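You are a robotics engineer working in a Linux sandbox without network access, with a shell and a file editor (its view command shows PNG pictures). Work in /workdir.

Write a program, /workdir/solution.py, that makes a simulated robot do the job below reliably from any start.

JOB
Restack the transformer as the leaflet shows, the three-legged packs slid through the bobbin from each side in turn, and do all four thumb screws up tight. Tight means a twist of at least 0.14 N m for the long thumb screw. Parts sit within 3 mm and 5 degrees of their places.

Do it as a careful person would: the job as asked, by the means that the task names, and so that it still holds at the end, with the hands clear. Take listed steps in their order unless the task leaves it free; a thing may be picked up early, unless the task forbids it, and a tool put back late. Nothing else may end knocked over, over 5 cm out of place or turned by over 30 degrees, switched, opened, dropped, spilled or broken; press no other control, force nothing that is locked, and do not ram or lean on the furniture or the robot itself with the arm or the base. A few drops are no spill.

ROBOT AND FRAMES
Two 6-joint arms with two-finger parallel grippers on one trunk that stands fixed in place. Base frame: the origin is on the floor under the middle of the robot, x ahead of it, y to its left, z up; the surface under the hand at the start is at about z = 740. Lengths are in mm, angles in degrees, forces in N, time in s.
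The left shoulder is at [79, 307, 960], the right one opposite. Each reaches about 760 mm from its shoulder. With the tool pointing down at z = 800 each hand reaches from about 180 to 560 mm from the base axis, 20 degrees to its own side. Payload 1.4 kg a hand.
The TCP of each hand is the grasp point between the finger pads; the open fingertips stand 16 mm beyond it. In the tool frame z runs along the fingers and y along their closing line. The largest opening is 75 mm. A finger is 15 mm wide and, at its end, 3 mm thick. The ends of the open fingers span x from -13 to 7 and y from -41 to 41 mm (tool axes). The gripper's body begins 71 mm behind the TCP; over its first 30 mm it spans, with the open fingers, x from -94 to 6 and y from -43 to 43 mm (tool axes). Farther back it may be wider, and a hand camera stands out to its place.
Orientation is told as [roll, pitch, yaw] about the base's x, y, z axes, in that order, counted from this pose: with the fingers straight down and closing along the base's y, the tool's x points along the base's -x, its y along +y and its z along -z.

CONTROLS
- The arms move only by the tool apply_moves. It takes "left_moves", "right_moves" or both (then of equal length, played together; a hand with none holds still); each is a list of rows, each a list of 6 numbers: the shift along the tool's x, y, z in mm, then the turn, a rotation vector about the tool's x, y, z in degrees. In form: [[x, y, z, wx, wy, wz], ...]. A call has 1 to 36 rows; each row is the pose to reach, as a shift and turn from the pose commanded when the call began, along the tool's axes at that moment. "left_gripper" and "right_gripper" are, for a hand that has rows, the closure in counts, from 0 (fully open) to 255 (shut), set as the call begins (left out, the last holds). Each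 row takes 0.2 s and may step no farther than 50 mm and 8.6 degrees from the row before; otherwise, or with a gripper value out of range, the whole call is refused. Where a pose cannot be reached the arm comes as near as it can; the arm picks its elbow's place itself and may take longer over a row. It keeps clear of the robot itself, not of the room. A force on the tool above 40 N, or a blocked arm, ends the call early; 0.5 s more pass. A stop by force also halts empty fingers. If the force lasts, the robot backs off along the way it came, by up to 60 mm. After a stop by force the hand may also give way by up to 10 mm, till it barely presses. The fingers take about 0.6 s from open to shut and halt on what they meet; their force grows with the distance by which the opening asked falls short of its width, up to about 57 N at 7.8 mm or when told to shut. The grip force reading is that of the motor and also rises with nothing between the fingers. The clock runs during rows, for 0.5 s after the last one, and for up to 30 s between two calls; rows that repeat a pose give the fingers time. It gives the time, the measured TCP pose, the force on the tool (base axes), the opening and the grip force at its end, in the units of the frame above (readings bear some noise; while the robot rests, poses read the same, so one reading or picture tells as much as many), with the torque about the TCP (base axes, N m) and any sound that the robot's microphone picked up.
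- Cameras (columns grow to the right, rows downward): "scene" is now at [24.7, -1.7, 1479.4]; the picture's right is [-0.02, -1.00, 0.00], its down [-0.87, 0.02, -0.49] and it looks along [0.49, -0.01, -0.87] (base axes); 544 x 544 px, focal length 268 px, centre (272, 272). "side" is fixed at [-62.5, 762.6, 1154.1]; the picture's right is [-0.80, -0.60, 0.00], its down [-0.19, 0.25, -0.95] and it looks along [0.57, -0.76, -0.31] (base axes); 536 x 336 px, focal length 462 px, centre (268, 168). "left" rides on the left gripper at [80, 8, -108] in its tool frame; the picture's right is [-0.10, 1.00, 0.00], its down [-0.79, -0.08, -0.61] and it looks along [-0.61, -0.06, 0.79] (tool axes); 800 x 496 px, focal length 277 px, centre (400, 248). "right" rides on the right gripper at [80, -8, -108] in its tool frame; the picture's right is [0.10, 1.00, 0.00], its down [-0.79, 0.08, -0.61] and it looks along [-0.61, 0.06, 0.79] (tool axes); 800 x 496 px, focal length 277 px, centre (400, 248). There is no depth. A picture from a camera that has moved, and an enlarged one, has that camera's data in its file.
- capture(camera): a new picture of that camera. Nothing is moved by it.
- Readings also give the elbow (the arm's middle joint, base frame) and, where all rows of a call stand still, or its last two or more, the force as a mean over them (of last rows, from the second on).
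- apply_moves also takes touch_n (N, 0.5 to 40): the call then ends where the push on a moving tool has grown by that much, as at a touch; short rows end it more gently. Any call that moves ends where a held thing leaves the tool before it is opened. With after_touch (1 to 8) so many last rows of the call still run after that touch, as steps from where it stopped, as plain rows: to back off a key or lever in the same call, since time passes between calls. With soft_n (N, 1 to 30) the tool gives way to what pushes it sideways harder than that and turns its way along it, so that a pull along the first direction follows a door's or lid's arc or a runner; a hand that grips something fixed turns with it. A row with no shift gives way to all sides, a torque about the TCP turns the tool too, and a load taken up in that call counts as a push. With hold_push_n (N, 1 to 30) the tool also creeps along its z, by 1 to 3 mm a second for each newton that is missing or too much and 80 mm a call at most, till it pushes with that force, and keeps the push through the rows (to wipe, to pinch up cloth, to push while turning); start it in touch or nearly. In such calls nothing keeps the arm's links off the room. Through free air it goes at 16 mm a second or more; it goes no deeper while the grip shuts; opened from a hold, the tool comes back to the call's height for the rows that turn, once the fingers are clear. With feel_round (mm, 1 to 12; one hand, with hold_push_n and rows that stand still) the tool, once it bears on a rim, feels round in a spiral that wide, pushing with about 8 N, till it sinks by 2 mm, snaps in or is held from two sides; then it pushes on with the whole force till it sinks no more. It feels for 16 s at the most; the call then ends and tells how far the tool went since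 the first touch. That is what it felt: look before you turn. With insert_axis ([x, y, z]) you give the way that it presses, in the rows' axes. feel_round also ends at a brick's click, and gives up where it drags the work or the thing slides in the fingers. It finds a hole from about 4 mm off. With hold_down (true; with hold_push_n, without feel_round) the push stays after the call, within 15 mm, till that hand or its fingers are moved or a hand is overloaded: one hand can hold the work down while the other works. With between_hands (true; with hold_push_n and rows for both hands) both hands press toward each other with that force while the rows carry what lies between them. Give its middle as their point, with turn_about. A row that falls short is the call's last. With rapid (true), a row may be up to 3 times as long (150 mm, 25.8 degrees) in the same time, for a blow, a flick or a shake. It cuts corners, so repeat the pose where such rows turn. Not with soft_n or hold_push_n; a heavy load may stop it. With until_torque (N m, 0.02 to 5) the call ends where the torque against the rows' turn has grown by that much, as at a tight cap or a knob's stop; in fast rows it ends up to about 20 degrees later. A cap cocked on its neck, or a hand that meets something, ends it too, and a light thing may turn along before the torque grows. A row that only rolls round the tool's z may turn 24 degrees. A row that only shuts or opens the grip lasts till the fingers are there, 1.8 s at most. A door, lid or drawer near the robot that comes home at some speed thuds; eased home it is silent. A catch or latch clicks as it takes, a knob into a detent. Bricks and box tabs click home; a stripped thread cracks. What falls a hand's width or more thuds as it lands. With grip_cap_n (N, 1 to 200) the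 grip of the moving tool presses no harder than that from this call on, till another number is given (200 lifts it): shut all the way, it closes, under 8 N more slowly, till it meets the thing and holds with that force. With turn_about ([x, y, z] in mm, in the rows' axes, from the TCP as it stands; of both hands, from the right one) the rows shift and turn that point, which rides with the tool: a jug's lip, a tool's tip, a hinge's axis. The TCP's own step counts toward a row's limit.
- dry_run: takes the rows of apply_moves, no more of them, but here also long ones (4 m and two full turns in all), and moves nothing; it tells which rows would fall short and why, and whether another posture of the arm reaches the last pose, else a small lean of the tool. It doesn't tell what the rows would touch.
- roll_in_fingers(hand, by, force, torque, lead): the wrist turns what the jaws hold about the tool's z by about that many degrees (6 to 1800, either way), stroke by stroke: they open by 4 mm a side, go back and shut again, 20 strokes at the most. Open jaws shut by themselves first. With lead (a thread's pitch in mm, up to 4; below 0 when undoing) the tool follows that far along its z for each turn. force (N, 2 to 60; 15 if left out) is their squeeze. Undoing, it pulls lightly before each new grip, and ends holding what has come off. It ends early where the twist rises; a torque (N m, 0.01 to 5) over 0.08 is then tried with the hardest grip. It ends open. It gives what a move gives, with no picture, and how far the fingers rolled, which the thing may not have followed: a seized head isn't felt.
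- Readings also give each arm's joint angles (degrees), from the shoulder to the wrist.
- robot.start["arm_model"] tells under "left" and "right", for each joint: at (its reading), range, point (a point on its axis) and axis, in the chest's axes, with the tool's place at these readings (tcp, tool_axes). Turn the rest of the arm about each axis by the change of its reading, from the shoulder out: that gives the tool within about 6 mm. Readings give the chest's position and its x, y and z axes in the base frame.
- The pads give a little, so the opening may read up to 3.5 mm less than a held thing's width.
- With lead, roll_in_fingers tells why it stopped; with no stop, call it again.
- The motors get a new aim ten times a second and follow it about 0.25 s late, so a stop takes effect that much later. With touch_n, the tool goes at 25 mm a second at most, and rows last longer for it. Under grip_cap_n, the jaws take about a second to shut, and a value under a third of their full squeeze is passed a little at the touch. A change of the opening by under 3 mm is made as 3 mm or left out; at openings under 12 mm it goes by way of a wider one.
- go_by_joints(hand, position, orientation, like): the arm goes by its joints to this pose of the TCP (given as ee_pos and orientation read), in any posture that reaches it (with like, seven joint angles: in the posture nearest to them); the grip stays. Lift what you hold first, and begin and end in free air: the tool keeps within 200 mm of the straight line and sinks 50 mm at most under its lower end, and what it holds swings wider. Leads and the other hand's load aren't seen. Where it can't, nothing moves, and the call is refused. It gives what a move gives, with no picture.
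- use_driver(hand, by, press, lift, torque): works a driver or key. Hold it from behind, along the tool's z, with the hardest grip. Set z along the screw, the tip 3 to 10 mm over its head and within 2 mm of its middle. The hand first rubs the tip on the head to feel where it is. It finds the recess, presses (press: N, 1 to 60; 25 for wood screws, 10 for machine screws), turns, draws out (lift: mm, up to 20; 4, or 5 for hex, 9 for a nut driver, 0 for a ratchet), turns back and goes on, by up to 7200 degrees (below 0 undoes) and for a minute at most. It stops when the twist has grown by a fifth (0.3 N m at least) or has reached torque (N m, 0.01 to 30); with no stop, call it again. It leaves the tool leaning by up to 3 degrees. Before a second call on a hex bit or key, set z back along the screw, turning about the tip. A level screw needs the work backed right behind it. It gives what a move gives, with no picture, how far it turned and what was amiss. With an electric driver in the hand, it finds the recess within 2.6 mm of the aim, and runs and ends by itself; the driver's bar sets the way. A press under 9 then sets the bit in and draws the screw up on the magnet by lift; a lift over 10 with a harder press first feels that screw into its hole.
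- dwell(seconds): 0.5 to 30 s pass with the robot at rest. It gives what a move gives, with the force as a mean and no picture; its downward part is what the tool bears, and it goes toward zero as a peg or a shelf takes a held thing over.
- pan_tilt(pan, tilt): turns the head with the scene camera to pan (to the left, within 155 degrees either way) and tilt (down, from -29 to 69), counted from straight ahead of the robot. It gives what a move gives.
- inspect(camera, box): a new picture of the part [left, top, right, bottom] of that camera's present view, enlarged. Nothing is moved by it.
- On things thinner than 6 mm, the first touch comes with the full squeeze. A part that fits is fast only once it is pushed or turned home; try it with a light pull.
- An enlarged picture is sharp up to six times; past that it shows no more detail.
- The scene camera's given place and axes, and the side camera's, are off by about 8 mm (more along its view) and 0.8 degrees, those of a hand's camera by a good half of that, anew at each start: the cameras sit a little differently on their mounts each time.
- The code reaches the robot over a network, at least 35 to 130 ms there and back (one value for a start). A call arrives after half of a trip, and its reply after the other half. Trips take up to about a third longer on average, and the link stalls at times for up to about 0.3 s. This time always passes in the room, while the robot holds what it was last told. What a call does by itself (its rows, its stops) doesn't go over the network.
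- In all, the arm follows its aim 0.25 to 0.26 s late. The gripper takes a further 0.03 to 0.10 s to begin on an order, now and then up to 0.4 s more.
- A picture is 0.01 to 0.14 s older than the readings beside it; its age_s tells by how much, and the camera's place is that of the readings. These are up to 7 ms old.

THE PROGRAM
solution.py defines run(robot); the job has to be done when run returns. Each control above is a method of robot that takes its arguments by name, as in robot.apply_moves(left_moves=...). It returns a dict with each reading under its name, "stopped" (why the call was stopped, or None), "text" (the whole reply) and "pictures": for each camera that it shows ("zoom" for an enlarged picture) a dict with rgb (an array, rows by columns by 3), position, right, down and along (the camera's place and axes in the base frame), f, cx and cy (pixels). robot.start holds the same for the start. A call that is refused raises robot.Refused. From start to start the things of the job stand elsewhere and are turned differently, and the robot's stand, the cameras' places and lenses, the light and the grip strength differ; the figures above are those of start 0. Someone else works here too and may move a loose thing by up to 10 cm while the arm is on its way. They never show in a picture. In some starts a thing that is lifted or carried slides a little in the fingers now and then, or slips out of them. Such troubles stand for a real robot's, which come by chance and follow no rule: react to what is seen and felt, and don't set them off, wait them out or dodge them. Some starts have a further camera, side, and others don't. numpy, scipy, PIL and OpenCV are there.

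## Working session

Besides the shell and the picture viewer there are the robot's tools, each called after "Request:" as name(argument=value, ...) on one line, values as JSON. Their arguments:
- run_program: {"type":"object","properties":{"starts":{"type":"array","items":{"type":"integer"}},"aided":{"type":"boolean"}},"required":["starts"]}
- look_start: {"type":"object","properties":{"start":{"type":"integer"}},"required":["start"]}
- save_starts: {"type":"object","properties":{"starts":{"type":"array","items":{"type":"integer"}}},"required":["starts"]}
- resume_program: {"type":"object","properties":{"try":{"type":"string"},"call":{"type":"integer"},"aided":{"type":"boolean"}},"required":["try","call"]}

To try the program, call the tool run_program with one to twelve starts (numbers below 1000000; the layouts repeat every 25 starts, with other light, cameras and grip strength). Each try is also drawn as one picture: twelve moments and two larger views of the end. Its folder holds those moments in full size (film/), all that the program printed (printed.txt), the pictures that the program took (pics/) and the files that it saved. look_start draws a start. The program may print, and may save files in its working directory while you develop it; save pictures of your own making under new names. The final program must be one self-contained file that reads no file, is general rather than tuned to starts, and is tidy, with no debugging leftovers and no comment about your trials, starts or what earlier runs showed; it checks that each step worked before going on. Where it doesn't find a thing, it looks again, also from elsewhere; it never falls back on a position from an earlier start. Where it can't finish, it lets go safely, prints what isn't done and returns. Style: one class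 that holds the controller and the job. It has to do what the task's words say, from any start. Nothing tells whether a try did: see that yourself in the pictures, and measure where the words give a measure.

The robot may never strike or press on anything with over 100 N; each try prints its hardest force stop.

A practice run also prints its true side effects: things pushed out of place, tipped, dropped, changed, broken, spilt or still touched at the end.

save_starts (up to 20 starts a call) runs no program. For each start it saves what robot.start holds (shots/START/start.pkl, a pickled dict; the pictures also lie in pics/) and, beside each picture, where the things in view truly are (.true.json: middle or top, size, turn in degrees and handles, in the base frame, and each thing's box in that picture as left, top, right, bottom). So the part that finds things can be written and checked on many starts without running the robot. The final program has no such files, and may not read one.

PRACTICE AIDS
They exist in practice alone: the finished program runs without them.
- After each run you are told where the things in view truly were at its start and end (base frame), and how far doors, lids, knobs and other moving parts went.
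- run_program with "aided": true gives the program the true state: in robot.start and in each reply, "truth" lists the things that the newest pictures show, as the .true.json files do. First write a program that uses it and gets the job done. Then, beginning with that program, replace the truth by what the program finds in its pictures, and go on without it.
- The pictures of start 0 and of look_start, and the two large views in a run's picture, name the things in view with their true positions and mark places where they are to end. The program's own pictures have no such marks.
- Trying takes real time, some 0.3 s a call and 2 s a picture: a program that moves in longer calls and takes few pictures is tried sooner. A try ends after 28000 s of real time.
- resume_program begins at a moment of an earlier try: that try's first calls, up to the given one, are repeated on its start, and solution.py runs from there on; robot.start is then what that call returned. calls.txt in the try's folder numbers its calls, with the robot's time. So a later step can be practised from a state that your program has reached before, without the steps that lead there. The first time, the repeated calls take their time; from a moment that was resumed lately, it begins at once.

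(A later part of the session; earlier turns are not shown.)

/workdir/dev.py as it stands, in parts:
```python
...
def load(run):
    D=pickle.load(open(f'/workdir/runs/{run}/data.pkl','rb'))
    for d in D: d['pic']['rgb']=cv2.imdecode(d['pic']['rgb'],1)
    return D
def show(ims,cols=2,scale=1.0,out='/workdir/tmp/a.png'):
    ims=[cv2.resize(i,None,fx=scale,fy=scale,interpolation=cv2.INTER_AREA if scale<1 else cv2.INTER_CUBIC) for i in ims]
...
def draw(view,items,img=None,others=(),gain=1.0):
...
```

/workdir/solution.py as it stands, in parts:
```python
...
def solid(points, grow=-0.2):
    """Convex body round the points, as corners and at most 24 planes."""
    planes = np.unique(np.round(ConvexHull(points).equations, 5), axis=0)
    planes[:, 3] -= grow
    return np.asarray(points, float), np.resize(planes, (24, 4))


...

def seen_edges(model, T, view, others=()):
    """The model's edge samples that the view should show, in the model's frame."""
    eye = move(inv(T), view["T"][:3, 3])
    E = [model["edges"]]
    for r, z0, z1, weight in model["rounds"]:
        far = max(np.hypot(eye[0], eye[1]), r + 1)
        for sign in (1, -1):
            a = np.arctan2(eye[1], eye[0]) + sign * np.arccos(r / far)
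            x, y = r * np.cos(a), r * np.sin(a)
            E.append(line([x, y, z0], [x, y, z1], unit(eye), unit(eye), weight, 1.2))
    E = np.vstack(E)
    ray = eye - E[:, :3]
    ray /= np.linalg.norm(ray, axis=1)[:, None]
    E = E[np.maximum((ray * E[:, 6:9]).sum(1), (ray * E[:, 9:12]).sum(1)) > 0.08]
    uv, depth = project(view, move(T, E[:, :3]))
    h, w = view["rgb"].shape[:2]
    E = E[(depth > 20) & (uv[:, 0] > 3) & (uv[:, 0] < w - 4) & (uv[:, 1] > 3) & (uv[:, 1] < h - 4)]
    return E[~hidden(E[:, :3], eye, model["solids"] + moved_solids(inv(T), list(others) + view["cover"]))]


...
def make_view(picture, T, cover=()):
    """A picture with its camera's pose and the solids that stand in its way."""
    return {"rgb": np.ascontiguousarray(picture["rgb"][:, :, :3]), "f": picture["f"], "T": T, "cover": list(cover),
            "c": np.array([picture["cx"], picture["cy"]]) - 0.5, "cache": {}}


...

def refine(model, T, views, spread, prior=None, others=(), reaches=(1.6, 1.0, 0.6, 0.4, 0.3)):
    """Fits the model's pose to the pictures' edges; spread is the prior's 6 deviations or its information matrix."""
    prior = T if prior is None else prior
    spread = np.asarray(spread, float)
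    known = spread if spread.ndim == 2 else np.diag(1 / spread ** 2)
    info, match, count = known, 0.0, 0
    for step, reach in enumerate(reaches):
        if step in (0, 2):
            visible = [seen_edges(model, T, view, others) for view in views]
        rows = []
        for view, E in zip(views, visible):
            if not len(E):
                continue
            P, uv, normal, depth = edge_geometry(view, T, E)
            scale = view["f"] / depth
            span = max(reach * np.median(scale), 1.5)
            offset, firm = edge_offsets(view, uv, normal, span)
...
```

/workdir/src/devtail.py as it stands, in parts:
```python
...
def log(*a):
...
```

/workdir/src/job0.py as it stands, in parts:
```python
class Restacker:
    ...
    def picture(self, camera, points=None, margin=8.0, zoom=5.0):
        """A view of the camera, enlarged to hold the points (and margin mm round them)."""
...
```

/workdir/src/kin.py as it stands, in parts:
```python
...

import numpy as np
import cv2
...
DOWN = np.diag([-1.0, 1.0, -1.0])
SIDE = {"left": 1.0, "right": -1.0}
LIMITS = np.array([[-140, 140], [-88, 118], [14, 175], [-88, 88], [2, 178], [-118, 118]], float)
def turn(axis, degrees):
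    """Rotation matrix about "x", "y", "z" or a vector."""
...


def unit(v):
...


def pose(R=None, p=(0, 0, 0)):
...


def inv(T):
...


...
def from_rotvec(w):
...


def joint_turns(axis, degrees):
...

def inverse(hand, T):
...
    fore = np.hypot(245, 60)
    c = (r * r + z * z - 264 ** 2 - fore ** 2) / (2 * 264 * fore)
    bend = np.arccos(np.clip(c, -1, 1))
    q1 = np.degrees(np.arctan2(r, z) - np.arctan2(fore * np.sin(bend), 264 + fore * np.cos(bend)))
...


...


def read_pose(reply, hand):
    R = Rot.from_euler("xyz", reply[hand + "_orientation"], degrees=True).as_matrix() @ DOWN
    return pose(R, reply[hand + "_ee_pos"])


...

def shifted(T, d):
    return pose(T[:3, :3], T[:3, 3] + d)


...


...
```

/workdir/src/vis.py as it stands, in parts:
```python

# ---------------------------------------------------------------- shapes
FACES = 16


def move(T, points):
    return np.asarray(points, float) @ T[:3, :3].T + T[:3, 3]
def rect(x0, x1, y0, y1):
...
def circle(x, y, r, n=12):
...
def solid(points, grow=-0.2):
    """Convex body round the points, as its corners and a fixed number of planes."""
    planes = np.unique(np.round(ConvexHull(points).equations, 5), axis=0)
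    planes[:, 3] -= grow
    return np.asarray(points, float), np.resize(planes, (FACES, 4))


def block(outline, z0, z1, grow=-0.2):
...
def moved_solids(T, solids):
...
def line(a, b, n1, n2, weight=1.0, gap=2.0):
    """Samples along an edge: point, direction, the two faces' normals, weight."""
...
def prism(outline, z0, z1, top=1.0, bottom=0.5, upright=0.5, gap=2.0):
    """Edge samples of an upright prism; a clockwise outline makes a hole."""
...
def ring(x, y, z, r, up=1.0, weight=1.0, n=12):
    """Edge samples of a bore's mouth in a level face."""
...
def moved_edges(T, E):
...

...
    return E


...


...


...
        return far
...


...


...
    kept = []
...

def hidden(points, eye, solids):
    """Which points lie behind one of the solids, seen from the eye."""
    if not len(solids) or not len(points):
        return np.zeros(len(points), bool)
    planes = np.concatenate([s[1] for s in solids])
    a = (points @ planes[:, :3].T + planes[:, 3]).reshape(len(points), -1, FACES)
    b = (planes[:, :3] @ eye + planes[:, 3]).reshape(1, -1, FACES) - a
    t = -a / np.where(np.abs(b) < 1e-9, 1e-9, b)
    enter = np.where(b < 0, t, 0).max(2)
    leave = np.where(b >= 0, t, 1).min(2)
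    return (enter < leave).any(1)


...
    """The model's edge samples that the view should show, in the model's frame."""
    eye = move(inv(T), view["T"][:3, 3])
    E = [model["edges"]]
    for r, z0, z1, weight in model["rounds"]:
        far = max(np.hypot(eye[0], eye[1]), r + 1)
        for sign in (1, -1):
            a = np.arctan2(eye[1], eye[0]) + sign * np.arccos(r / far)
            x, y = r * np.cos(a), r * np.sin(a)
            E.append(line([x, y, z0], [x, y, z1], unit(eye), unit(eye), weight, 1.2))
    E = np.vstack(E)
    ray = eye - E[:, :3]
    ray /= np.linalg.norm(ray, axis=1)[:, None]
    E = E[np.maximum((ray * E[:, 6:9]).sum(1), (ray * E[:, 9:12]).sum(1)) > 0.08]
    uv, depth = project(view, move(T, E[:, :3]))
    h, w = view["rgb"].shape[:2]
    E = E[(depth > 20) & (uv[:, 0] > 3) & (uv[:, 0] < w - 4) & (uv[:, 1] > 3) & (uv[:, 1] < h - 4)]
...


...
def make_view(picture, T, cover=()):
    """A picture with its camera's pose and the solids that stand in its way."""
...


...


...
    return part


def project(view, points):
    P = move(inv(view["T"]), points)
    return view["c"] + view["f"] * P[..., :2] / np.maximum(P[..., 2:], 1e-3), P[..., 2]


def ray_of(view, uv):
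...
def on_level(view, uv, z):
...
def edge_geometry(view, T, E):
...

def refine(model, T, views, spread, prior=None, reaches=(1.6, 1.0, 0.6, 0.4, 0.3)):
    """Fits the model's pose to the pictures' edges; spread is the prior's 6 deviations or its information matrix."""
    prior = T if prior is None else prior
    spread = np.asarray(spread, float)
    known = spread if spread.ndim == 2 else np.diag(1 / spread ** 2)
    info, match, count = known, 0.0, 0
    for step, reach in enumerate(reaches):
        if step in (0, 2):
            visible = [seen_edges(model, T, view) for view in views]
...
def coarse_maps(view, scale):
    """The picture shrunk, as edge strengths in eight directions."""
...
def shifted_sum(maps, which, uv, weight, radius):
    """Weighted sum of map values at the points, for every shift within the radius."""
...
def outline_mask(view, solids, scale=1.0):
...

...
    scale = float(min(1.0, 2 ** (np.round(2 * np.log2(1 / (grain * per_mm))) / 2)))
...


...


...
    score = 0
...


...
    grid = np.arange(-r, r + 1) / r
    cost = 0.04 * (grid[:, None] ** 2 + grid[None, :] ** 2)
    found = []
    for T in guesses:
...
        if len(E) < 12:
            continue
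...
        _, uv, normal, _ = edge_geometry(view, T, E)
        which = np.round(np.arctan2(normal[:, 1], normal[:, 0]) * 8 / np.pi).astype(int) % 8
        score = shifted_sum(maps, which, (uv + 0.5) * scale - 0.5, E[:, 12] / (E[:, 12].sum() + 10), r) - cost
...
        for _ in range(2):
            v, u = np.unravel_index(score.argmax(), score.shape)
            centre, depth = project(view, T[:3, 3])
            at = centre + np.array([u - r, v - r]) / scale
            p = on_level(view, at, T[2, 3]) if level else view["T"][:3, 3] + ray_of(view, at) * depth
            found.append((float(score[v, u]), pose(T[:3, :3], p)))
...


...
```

View /workdir/tmp/a.png

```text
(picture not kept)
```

```bash
cd /workdir
python3 - <<'EOF'
import re
s=open('/workdir/src/kin.py').read()
a=s.index('def inverse(hand, T):'); b=s.index('def read_pose')
s=s[:a]+'''def inverse(hand, T):
    """Joint angles for tool poses; beyond reach the elbow angle falls under its limit."""
    R = T[..., :3, :3]
    w = T[..., :3, 3] - R @ [44, 0, 166.3] - [60, 300 * SIDE[hand], 960]
    q0 = np.degrees(np.arctan2(w[..., 1], w[..., 0]))
    M = joint_turns(2, -q0) @ R @ DOWN
    side = np.arcsin(np.clip(M[..., 1, 2], -1, 1))
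    pitch = np.arctan2(M[..., 0, 2], M[..., 2, 2])
    roll = np.arctan2(-M[..., 1, 0], M[..., 1, 1])
    r, z = np.hypot(w[..., 0], w[..., 1]) + 74 * np.sin(pitch) - 20, w[..., 2] + 74 * np.cos(pitch)
    fore = np.hypot(245, 60)
    c = (r * r + z * z - 264 ** 2 - fore ** 2) / (2 * 264 * fore)
    bend = np.arccos(np.clip(c, -1, 1))
    q1 = np.degrees(np.arctan2(r, z) - np.arctan2(fore * np.sin(bend), 264 + fore * np.cos(bend)))
    q2 = np.degrees(bend + np.arctan2(60, 245)) - 100 * np.maximum(c - 1, 0)
    return np.stack([q0, q1, q2, np.degrees(pitch) + 180 - q1 - q2, 90 + np.degrees(side), np.degrees(roll)], -1)


def reserve(q):
    """Degrees left to the nearest joint limit; a nearly straight elbow counts as near."""
    return np.minimum(np.minimum(q - LIMITS[:, 0], LIMITS[:, 1] - q).min(-1), (q[..., 2] - 24) / 2)


'''+s[b:]
s=s.replace('''def shifted(T, d):
    return pose(T[:3, :3], T[:3, 3] + d)
''','''def shifted(T, d):
    return pose(T[:3, :3], T[:3, 3] + d)


def lifted(T, dz):
    return shifted(T, [0, 0, dz])
''')
open('/workdir/src/kin.py','w').write(s)

s=open('/workdir/src/vis.py').read()
s=s.replace('''as corners and at most 24 planes."""''','''as its corners and a fixed number of planes."""''').replace('np.resize(planes, (24, 4))','np.resize(planes, (FACES, 4))').replace('-1, 24)','-1, FACES)')
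s=s.replace('# ---------------------------------------------------------------- shapes\n','# ---------------------------------------------------------------- shapes\nFACES = 16\n\n\n')
a=s.index('def shape('); b=s.index('def hidden')
s=s[:a]+'''def rim(z, r, up, weight, n):
    """Edge samples round the end of a cylinder on the z axis."""
    E = ring(0, 0, z, r, up, weight, n)
    E[:, 9:12] = np.c_[E[:, :2] / r, np.zeros(n)]
    return E


def shape(edges, solids, rounds=(), **traits):
    """A model: edges and cylinders (radius, from, to, weight) to be seen, solids and points that take up room."""
    points = np.vstack([corners for corners, _ in solids] + [E[:, :3] for E in edges])
    points = points[np.unique(np.round(points / 2.5), axis=0, return_index=True)[1]]
    return {"edges": np.vstack(edges), "solids": list(solids), "rounds": list(rounds), "points": points, **traits}


def bulk(items):
    """Models at their poses, merged for clearance tests."""
    solids = [s for model, T in items for s in moved_solids(T, model["solids"])]
    return {"points": np.vstack([move(T, model["points"]) for model, T in items]), "planes": np.array([s[1] for s in solids]),
            "low": np.array([s[0].min(0) for s in solids]), "high": np.array([s[0].max(0) for s in solids])}


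def gap(points, body, far):
    """A lower bound of the distance from the points to the body's solids, far at the most."""
    near = ((points[:, None] > body["low"] - far) & (points[:, None] < body["high"] + far)).all(2)
    if not near.any():
        return far
    points, planes = points[near.any(1)], body["planes"][near.any(0)].reshape(-1, 4)
    return min(far, float((points @ planes[:, :3].T + planes[:, 3]).reshape(len(points), -1, FACES).max(2).min()))


def clearance(body, T, world, far=15.0):
    points = move(inv(T), world["points"])
    points = points[((points > body["low"].min(0) - far) & (points < body["high"].max(0) + far)).all(1)]
    return min(gap(points, body, far), gap(move(T, body["points"]), world, far))


def in_line(solids, eye, centre, radius):
    """The solids that may stand between the eye and a ball."""
    kept = []
    for item in solids:
        middle = item[0].mean(0)
        share = np.clip((middle - eye) @ (centre - eye) / ((centre - eye) @ (centre - eye)), 0, 1)
        if np.linalg.norm(eye + share * (centre - eye) - middle) < np.linalg.norm(item[0] - middle, axis=1).max() + radius * share:
            kept.append(item)
    return kept


'''+s[b:]
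s=s.replace('''def seen_edges(model, T, view, others=()):
    """The model's edge samples that the view should show, in the model's frame."""''','''def seen_edges(model, T, view):
    """The model's edge samples that the view should show, in the model's frame."""''')
s=s.replace('''    return E[~hidden(E[:, :3], eye, model["solids"] + moved_solids(inv(T), list(others) + view["cover"]))]''','''    E = E[~hidden(E[:, :3], eye, model["solids"])]
    return E[~hidden(move(T, E[:, :3]), view["T"][:3, 3], view["cover"])]''')
s=s.replace('prior=None, others=(), reaches','prior=None, reaches').replace('seen_edges(model, T, view, others)','seen_edges(model, T, view)')
s=s.replace('''def project(view''','''def crop(view, centre, radius, cover=()):
    """The part of the view round a ball, with more solids that may stand in its way."""
    uv, depth = project(view, centre)
    half, size = radius * view["f"] / max(depth, 40), view["rgb"].shape[1::-1]
    low = np.clip(uv - half, 0, np.subtract(size, 16)).astype(int)
    high = np.clip(uv + half, low + 16, size).astype(int)
    part = dict(view, rgb=view["rgb"][low[1]:high[1], low[0]:high[0]], c=view["c"] - low, cache={})
    part["cover"] = in_line(view["cover"] + list(cover), view["T"][:3, 3], centre, radius)
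    return part


def project(view''')
s=s.replace('''    return {"rgb": np.ascontiguousarray(picture["rgb"][:, :, :3]), "f": picture["f"], "T": T, "cover": list(cover),
            "c": np.array([picture["cx"], picture["cy"]]) - 0.5, "cache": {}}''','''    rgb = np.ascontiguousarray(picture["rgb"][:, :, :3])
    return {"rgb": rgb, "f": picture["f"], "c": np.array([picture["cx"], picture["cy"]]) - 0.5, "T": T, "cover": list(cover),
            "cast": np.median(tints(rgb[::8, ::8]).reshape(-1, 3), axis=0), "cache": {}}


def tints(rgb):
    """Redness, blueness and brightness, as logarithms."""
    L = np.log(rgb.astype(np.float32) + 2)
    return np.stack([L[..., 0] - L[..., 1], L[..., 2] - L[..., 1], L[..., 1]], -1)''')
a=s.index('def search(')
s=s[:a]+'''def scale_for(view, point, grain):
    """The shrinking that leaves about grain mm a pixel at the point, and the pixels a mm that remain."""
    per_mm = view["f"] / max(project(view, point)[1], 40)
    scale = float(min(1.0, 2 ** (np.round(2 * np.log2(1 / (grain * per_mm))) / 2)))
    return scale, per_mm * scale


def colour_map(view, colour, scale):
    """How much each pixel looks like the colour, from 0 to 1, compared with the wood."""
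    if (colour, scale) not in view["cache"]:
        small = cv2.GaussianBlur(cv2.resize(view["rgb"], None, fx=scale, fy=scale, interpolation=cv2.INTER_AREA), (0, 0), 0.8)
        red, blue, light = np.moveaxis(tints(small) - view["cast"], -1, 0)
        plain = np.clip((0.17 - red + blue) / 0.1, 0, 1)
        grey, dark = (blue - red - 0.08) / 0.16, (-light - 0.45) / 0.45
        maps = {"blue": (blue - red - 0.5) / 0.25, "brass": (-blue - 0.12) / 0.15 * np.clip((0.28 - red) / 0.1, 0, 1),
                "coil": (red - blue - 0.35) / 0.2, "steel": np.maximum(grey, dark * plain) * (blue - red < 0.75)}
        view["cache"][colour, scale] = np.clip(maps[colour], 0, 1).astype(np.float32)
    return view["cache"][colour, scale]


def colour_score(model, T, view, scale, radius):
    """How well the model's colour fills its outline and ends there, for every shift within the radius."""
    corners, free = move(T, model["painted"]), 1 - outline_mask(view, view["cover"], scale)
    inside = outline_mask(view, [(c, None) for c in corners], scale)
    border = cv2.dilate(inside, np.ones((9, 9), np.uint8)) - cv2.dilate(inside, np.ones((3, 3), np.uint8))
    score = 0
    for mask, gain in ((inside * free, 1.0), (border * free, -0.6)):
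        uv = np.argwhere(mask)[:, ::-1]
        uv = uv[::len(uv) // 60 + 1]
        score = score + shifted_sum([colour_map(view, model["colour"], scale)], [0] * len(uv), uv, np.full(len(uv), gain / (len(uv) + 3)), radius)
    return score


def search(model, guesses, view, radius, level=False, grain=0.6, keep=3):
    """Slides each guessed pose over the picture, by up to radius mm; gives the best poses."""
    scale, per_mm = scale_for(view, guesses[0][:3, 3], grain)
    maps, r = coarse_maps(view, scale), int(radius * per_mm) + 1
    grid = np.arange(-r, r + 1) / r
    cost = 0.04 * (grid[:, None] ** 2 + grid[None, :] ** 2)
    found = []
    for T in guesses:
        E = seen_edges(model, T, view)
        if len(E) < 12:
            continue
        E = E[::len(E) // 200 + 1]
        _, uv, normal, _ = edge_geometry(view, T, E)
        which = np.round(np.arctan2(normal[:, 1], normal[:, 0]) * 8 / np.pi).astype(int) % 8
        score = shifted_sum(maps, which, (uv + 0.5) * scale - 0.5, E[:, 12] / (E[:, 12].sum() + 10), r) - cost
        if level and "colour" in model:
            score = score + 0.3 * colour_score(model, T, view, scale, r)
        for _ in range(2):
            v, u = np.unravel_index(score.argmax(), score.shape)
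            centre, depth = project(view, T[:3, 3])
            at = centre + np.array([u - r, v - r]) / scale
            p = on_level(view, at, T[2, 3]) if level else view["T"][:3, 3] + ray_of(view, at) * depth
            found.append((float(score[v, u]), pose(T[:3, :3], p)))
            score[max(v - 3, 0):v + 4, max(u - 3, 0):u + 4] = -1
    return [T for _, T in sorted(found, key=lambda item: -item[0])[:keep]]


def blobs(view, colour, size, point, count, mask=None):
    """Pixels where patches of the colour, about size mm across, are densest."""
    scale, per_mm = scale_for(view, point, 1.5)
    image = colour_map(view, colour, scale) * (1 - outline_mask(view, view["cover"] + (mask or []), scale))
    sigma = 0.3 * size * per_mm
    image = cv2.GaussianBlur(image, (0, 0), sigma) - 0.7 * cv2.GaussianBlur(image, (0, 0), 2.5 * sigma)
    peaks = np.argwhere((image >= cv2.dilate(image, np.ones((int(2 * sigma) | 1,) * 2, np.uint8))) & (image > 0.08))
    peaks = peaks[np.argsort(-image[tuple(peaks.T)])][:count]
    return (peaks[:, ::-1] + 0.5) / scale - 0.5
'''
open('/workdir/src/vis.py','w').write(s)
EOF
cat > src/parts.py <<'EOF'


# ---------------------------------------------------------------- the parts (mm; the work's origin is the top middle of the brass frame)
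TABLE_Z, BOARD_Z, PLATE_Z, LEAFLET_X = -34.0, -22.0, -11.2, 198.0
BOARD, PLATE, RACK = (-165, 144.5, -390, 390), (-49.8, 49.8, -69.8, 69.8), (95.3, 121.3, -304.3, -135.6)
HOLE_X, HOLE_Y, LAYER, STACK_Z = 27.5, 22.0, 8.0, 32.0
LEVEL, HALF_TURNS = np.eye(3), [pose(turn(axis, angle)) for axis, angle in (("z", 0), ("z", 180), ("x", 180), ("y", 180))]


def foot_shape():
    edges = [prism(rect(-32.95, 32.95, -27.42, 27.42), -11.1, 0), prism(rect(-22.1, 22.1, -16.8, 16.8)[::-1], -11.1, 0, upright=0),
             prism(rect(*PLATE), -21.4, PLATE_Z, 0.4, 0.2, 0, 4)]
    edges += [ring(sx * HOLE_X, sy * HOLE_Y, 0, 2.25) for sx in (1, -1) for sy in (1, -1)]
    walls = [rect(-33, -22.1, -27.45, 27.45), rect(22.1, 33, -27.45, 27.45), rect(-33, 33, 16.8, 27.45), rect(-33, 33, -27.45, -16.8)]
    return shape(edges, [block(w, -11.1, 0) for w in walls] + [block(rect(*PLATE), BOARD_Z, PLATE_Z)])


def board_shape():
    edges = [prism(rect(*BOARD), TABLE_Z, BOARD_Z, 1, 0.2, 0, 5), prism(rect(*RACK), BOARD_Z, 18.5, 1, 0.6, 1, 3)]
    return shape(edges, [block(rect(*BOARD), TABLE_Z, BOARD_Z), block(rect(*RACK), BOARD_Z, 18.5)])


def room_shape():
    """The table and the leaflet behind the board."""
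    leaflet = [(LEAFLET_X + dx + 0.15 * h, y, TABLE_Z + h) for dx in (0, 150) for y in (-300, 300) for h in (0, 380)]
    return shape([np.zeros((0, 13))], [block(rect(-260, 600, -1000, 1000), TABLE_Z - 60, TABLE_Z), solid(leaflet)])


def part(name, count, edges, solids, painted, rounds=(), **traits):
    """A loose part. Its grips are (site, closing axis, width, depths of the fingertips under the site, cost)."""
    defaults = {"rests": [LEVEL], "twins": HALF_TURNS, "period": 180, "weight_at": (0, 0, 0), "long_axis": None, "force": 200}
    return shape(edges, solids, rounds, name=name, count=count, painted=np.array([s[0] for s in painted]), **{**defaults, **traits})


def e_shape():
    W, H, a, b, back, t = 32.92, 21.92, 22.15, 10.85, 11.13, 3.83
    outline = [(-W, -H), (-a, -H), (-a, back), (-b, back), (-b, 1.1 - H), (1.1 - b, -H), (b - 1.1, -H), (b, 1.1 - H), (b, back),
               (a, back), (a, -H), (W, -H), (W, H), (-W, H)]
    solids = [block(r, -t, t) for r in (rect(-W, W, back, H), rect(-W, -a, -H, H), rect(a, W, -H, H), rect(-b, b, -H, H))]
    return part("three-legged pack", 4, [prism(outline, -t, t), ring(HOLE_X, 16.5, t, 2.75), ring(-HOLE_X, 16.5, t, 2.75)], solids, solids,
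                colour="steel", size=50, twins=HALF_TURNS[::3], period=360, grips=[((0, 2, 0), (1, 0, 0), 66, (1.7,), 0)])


def i_shape():
    outline, t = rect(-32.9, 32.9, -5.23, 5.23), 3.83
    solids = [block(outline, -t, t)]
    return part("straight pack", 4, [prism(outline, -t, t), ring(HOLE_X, 0, t, 2.74), ring(-HOLE_X, 0, t, 2.74)], solids, solids,
                colour="steel", size=30, rests=[LEVEL, turn("x", 90), turn("x", -90)], long_axis=0, grips=[((0, 0, 0), (1, 0, 0), 66, (1.7,), 0)])


def bobbin_shape():
    W, H, L, t, a, b, w, h = 21.5, 26.95, 16.05, 1.2, 11.87, 17.28, 21.0, 26.5
    tape = prism([(w - 4, -h), (w, 4 - h), (w, h - 4), (w - 4, h), (4 - w, h), (-w, h - 4), (-w, 4 - h), (4 - w, -h)], -5.1, 5.1, 1, 1, 0)
    tape[:, 9:12] = tape[:, 6:9]
    edges = [prism(rect(-W, W, -H, H), L - t, L, 0.7, 0.7, 0), prism(rect(-W, W, -H, H), -L, t - L, 0.7, 0.7, 0),
             prism(rect(-a, a, -b, b)[::-1], -L, L, 1, 1, 0), tape]
    solids = [block(r, z0, z1) for z0, z1, X, Y in ((L - t, L, W, H), (-L, t - L, W, H), (-L, L, w - 2, h - 2))
              for r in (rect(-X, -a, -Y, Y), rect(a, X, -Y, Y), rect(-X, X, b, Y), rect(-X, X, -Y, -b))]
    upright = pose(turn("x", 90))
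    grips = [((0, 0, 0), (0, 1, 0), 32, (-8,), 0), ((0, 0, 0), (1, 0, 0), 43, (-8,), 0.3), ((0, 0, 0), (0, 0, 1), 54, (-4,), 1)]
    return part("bobbin", 1, [moved_edges(upright, np.vstack(edges))], moved_solids(upright, solids), [block(rect(-w, w, -L, L), -h, h)],
                colour="coil", size=45, rests=[LEVEL, turn("x", 90), turn("y", 90)], grips=grips, force=20)


def bracket_shape():
    plate, fin = rect(-32.9, 32.9, -4.95, 9.75), rect(-20.8, 20.8, 7.75, 9.75)
    edges = [prism(plate, 0, 2, 1, 0.7, 0), prism(fin, 2, 13.85, 1, 0, 1), ring(HOLE_X, 0, 2, 2.82), ring(-HOLE_X, 0, 2, 2.82),
             ring(HOLE_X, 0, 0, 2.82, -1), ring(-HOLE_X, 0, 0, 2.82, -1)]
    solids = [block(plate, 0, 2), block(fin, 0, 13.85)]
    grips = [((x, 8.75, 8), (0, 1, 0), 2, (3, 1), abs(x) / 30) for x in (0, 10, -10)] + [((0, 2.4, 1), (1, 0, 0), 66, (3.5, 1), 1)]
    return part("bracket", 2, edges, solids, solids, colour="brass", size=30, rests=[LEVEL, turn("x", -90), turn("x", 135)],
                twins=HALF_TURNS[:1], period=360, weight_at=(0, 4.5, 3.3), long_axis=0, grips=grips)


def screw_shape():
    head, collar, shank = block(circle(0, 0, 8.5), -6, 6), block(circle(0, 0, 3.9, 8), -20, -6), block(circle(0, 0, 1.9, 6), -60, -20)
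    edges = [rim(5.9, 8.3, 1, 1, 24), rim(-5.9, 8.3, -1, 0.6, 24), rim(-19.9, 4, -1, 0.6, 10), line((0, 0, -60), (0, 0, -20), (0, 0, 0), (0, 0, 0))]
    grips = [((0, 0, 0), None, 18, (4.5, 2.5), 0), ((0, 0, -14.5), None, 8, (3, 1.5), 2.5), ((0, 0, -29), None, 4, (2,), 4)]
    return part("thumb screw", 4, edges, [head, collar, shank], [head], [(8.9, -5.3, 5.3, 1.0), (4.05, -20, -6, 1.0), (1.95, -57, -20, 0.8)],
                colour="steel", size=18, rests=[turn("y", 90)], twins=HALF_TURNS[:1], period=360, weight_at=(0, 0, -12), long_axis=2, grips=grips)


@lru_cache(maxsize=None)
def hand_shape(opening):
    """Fingers, gripper body, wrist and hand camera, in the tool's frame."""
    sections = ((16, -4.5, 0, 3), (-12, -31, 0.6, 7.8), (-36, -58, 2, 18), (-47, -94, 2.5, 23), (-62, -94, 3, 24))
    solids, edges = [], []
    for s in (1, -1):
        corners = [[(x, s * (opening / 2 + y), z) for x in (x0, 6.5) for y in (inner, outer)] for z, x0, inner, outer in sections]
        solids += [solid(a + b, 0) for a, b in zip(corners, corners[1:])]
        edges += [line(a, b, (0, 0, 0), (0, 0, 0), gap=4) for a, b in zip(corners[0], corners[1])]
    camera = [np.array([80, y, -108]) + a * np.array([-0.61, 0, 0.79]) + d * np.array([-0.79, 0, -0.61])
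              for y in (-26, 26) for a in (5, -26) for d in (-24, 24)]
    solids += [block(rect(-97, 8, -45, 45), -104, -62, 0), block(rect(-82, -6, -38, 38), -200, -100, 0), solid(camera, 0),
               block(rect(-10, 75, -24, 24), -160, -128, 0)]
    return shape(edges, solids)


def finger_outline(opening):
    """The outline of the fingers as their own camera sees it."""
    runs = (([(6, 3.04, 14), (6, 7.6, -11.95), (6, 23.58, -50.6)], 1.0, 1.5), ([(6, 0.8, 15.5), (6, 2.2, 15.5)], 2.0, 0.45),
            ([(-5.75, 0, 15), (-23.24, 0.34, -5), (-42.14, 1.76, -25)], 1.0, 2.2))
    edges = []
    for s in (1, -1):
        for points, weight, step in runs:
            points = [(x, s * (opening / 2 + y), z) for x, y, z in points]
            edges += [line(a, b, (1, 0, 0), (1, 0, 0), weight, step) for a, b in zip(points, points[1:])]
    return shape(edges, [])


def joined(items):
    """One model made of several at their poses."""
    return shape([moved_edges(T, model["edges"]) for model, T in items], [s for model, T in items for s in moved_solids(T, model["solids"])])


ORIGIN = np.eye(4)
FOOT, FIXTURE, ROOM = foot_shape(), board_shape(), room_shape()
E_PACK, I_PACK, BOBBIN, BRACKET, SCREW = KINDS = e_shape(), i_shape(), bobbin_shape(), bracket_shape(), screw_shape()


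def floor_height(points):
    height = np.full(np.shape(points)[:-1], TABLE_Z)
    for (x0, x1, y0, y1), z in ((BOARD, BOARD_Z), (PLATE, PLATE_Z)):
        height[(points[..., 0] > x0) & (points[..., 0] < x1) & (points[..., 1] > y0) & (points[..., 1] < y1)] = z
    return height


def height_over_floor(kind, T):
    points = move(T, kind["points"])
    return float((points[:, 2] - floor_height(points)).min())


def laid_down(kind, R, place):
    """The pose in which the part, turned by R, comes to rest with its origin over the place."""
    tilts = np.array([R])
    if kind["long_axis"] is not None:
        across = unit(np.cross([0, 0, 1], R[:, kind["long_axis"]]))
        tilts = Rot.from_rotvec(np.arange(-30, 31, 2.0)[:, None] * across, degrees=True).as_matrix() @ R
    points = kind["points"] @ tilts.transpose(0, 2, 1) + [place[0], place[1], 0]
    z = (floor_height(points) - points[..., 2]).max(1)
    best = np.argmin(z + tilts[:, 2] @ kind["weight_at"])
    return pose(tilts[best], (place[0], place[1], z[best]))


def right_way_up(kind, T):
    return max((T @ twin for twin in kind["twins"]), key=lambda twin: round(twin[2, 2], 3))


def fit_part(kind, guesses, view, radius, spread, level=True, keep=3):
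    """The best fit of a part near the guesses, with a score that also counts its colour."""
    best = {"score": 0.0, "match": 0.0, "count": 0}
    for T in search(kind, guesses, view, radius, level, keep=keep):
        fit = refine(kind, T, [view], spread)
        colour = colour_score(kind, fit["T"], view, scale_for(view, T[:3, 3], 0.6)[0], 0)
        fit["score"] = fit["match"] * fit["count"] / (fit["count"] + 8) + 0.3 * float(np.sum(colour))
        best = max(best, fit, key=lambda item: item["score"])
    return best


def find_parts(kind, view, known, count):
    """Fits of up to so many parts of a kind that the known solids don't explain, the best first."""
    middle = on_level(view, np.array(view["rgb"].shape[1::-1]) / 2, BOARD_Z)
    fits = []
    for uv in blobs(view, kind["colour"], kind["size"], middle, 4 * count + 10, known):
        place = on_level(view, uv, BOARD_Z + 8)
        if not (-240 < place[0] < LEAFLET_X and abs(place[1]) < 500) or len(fits) >= 2 * count + 3:
            continue
        part_view, best = crop(view, place, 100, known), {"score": 0.0}
        for rest in kind["rests"]:
            if best["score"] < SURE:
                z = laid_down(kind, rest, place)[2, 3]
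                guesses = [laid_down(kind, turn("z", yaw) @ rest, on_level(view, uv, z)) for yaw in np.arange(0, kind["period"], 7.5)]
                fit = fit_part(kind, guesses, part_view, 0.3 * kind["size"] + 5, (8, 8, 5, 6, 6, 8))
                best = max(best, fit, key=lambda item: item["score"])
        fits.append(best)
    found = []
    for fit in sorted(fits, key=lambda item: -item["score"]):
        if fit["score"] > LIKELY and all(np.linalg.norm(fit["T"][:3, 3] - other["T"][:3, 3]) > 0.6 * kind["size"] for other in found):
            found.append(fit)
    return found[:count]


SURE, LIKELY = 0.75, 0.3
EOF
sed -i 's/^import numpy as np/from functools import lru_cache\n\nimport numpy as np/' src/kin.py
sed -i 's/E=seen_edges(m,T,view,others)/E=seen_edges(m,T,view)/; s/,others=others)/)/; s/seen_edges(M,T,v,others)/seen_edges(M,T,v)/; s/seen_edges(m,T,v,others)/seen_edges(m,T,v)/' dev.py
cat > t10.py <<'EOF'
from dev import *
V=pickle.load(open('tmp/mosaics2.pkl','rb'))
ims=[]
for v in V:
    g=v['rgb'][::8,::8].reshape(-1,3); v['cast']=np.median(tints(g[g.sum(1)>0]),0)
    known=FOOT['solids']+FIXTURE['solids'][1:]+ROOM['solids'][1:]; items=[]
    for kind in (BOBBIN,E_PACK,I_PACK,BRACKET,SCREW):
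        t=time.time(); F=find_parts(kind,v,known,kind['count']+1)
        print(kind['name'],round(time.time()-t,1),[(round(f['score'],2),round(f['match'],2),*np.round(f['T'][:3,3]).astype(int).tolist()) for f in F])
        for f in F[:kind['count']]:
            if f['score']>.5: known=known+moved_solids(f['T'],kind['solids'])
            items.append((kind,f['T']))
    ims.append(draw(v,items)[170:720])
show(ims,1,1)
EOF
python3 t10.py
```

```text
bobbin 1.7 [(0.81, 0.64, -106, 38, 2)]
three-legged pack 3.3 [(0.94, 0.71, -92, -167, -17), (0.88, 0.67, -93, 167, -15), (0.8, 0.58, 14, 168, -17), (0.78, 0.57, 14, -167, -17), (0.38, 0.32, 15, 275, -19)]
straight pack 1.6 [(0.81, 0.65, -91, 258, -18), (0.8, 0.64, 15, -258, -18), (0.8, 0.6, -93, -258, -17), (0.51, 0.38, -229, 433, -29), (0.41, 0.31, -229, 380, -29)]
bracket 0.6 [(0.83, 0.59, -2, -378, -22), (0.76, 0.52, 19, 409, -27)]
thumb screw 3.6 [(0.69, 0.59, 124, -50, -13), (0.69, 0.52, 139, -126, -12), (0.46, 0.34, -7, 254, -13), (0.4, 0.3, 28, 254, -13), (0.39, 0.29, -234, -444, -25)]
bobbin 1.6 [(0.8, 0.63, 84, 128, 2)]
three-legged pack 4.4 [(0.9, 0.68, -93, -167, -17), (0.88, 0.67, -94, 167, -15), (0.8, 0.6, 13, -167, -17), (0.77, 0.58, 13, 168, -17), (0.42, 0.36, 105, -218, -18)]
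straight pack 4.6 [(0.7, 0.7, -216, -346, -30), (0.61, 0.55, -216, 368, -29), (0.56, 0.41, -224, -60, -29), (0.55, 0.4, -223, 81, -29), (0.55, 0.39, -223, -183, -29)]
bracket 1.2 [(0.84, 0.6, 46, -403, -24), (0.68, 0.42, -20, 363, -22)]
thumb screw 3.7 [(0.61, 0.52, 73, -226, -13), (0.47, 0.41, -221, 35, -25), (0.46, 0.39, -221, -100, -25), (0.46, 0.39, -221, -384, -25), (0.44, 0.31, -117, 253, -13)]
bobbin 1.5 [(0.85, 0.69, 98, 20, 3)]
three-legged pack 2.7 [(0.92, 0.7, -93, -167, -15), (0.87, 0.64, -94, 167, -15), (0.83, 0.62, 13, 167, -17), (0.79, 0.6, 13, -167, -17), (0.47, 0.33, -233, 386, -30)]
straight pack 3.7 [(0.7, 0.62, -216, 428, -29), (0.66, 0.6, -246, -74, -29), (0.57, 0.41, -223, -32, -29), (0.56, 0.39, -223, -169, -29), (0.55, 0.51, -229, -472, -29)]
bracket 1.0 [(0.81, 0.57, -99, 413, -24), (0.8, 0.55, -1, -359, -21)]
thumb screw 4.4 [(0.62, 0.49, 76, -219, -13), (0.54, 0.36, -221, 417, -25), (0.5, 0.46, -221, -72, -25), (0.45, 0.33, -69, 253, -13), (0.44, 0.32, -117, -253, -13)]
```

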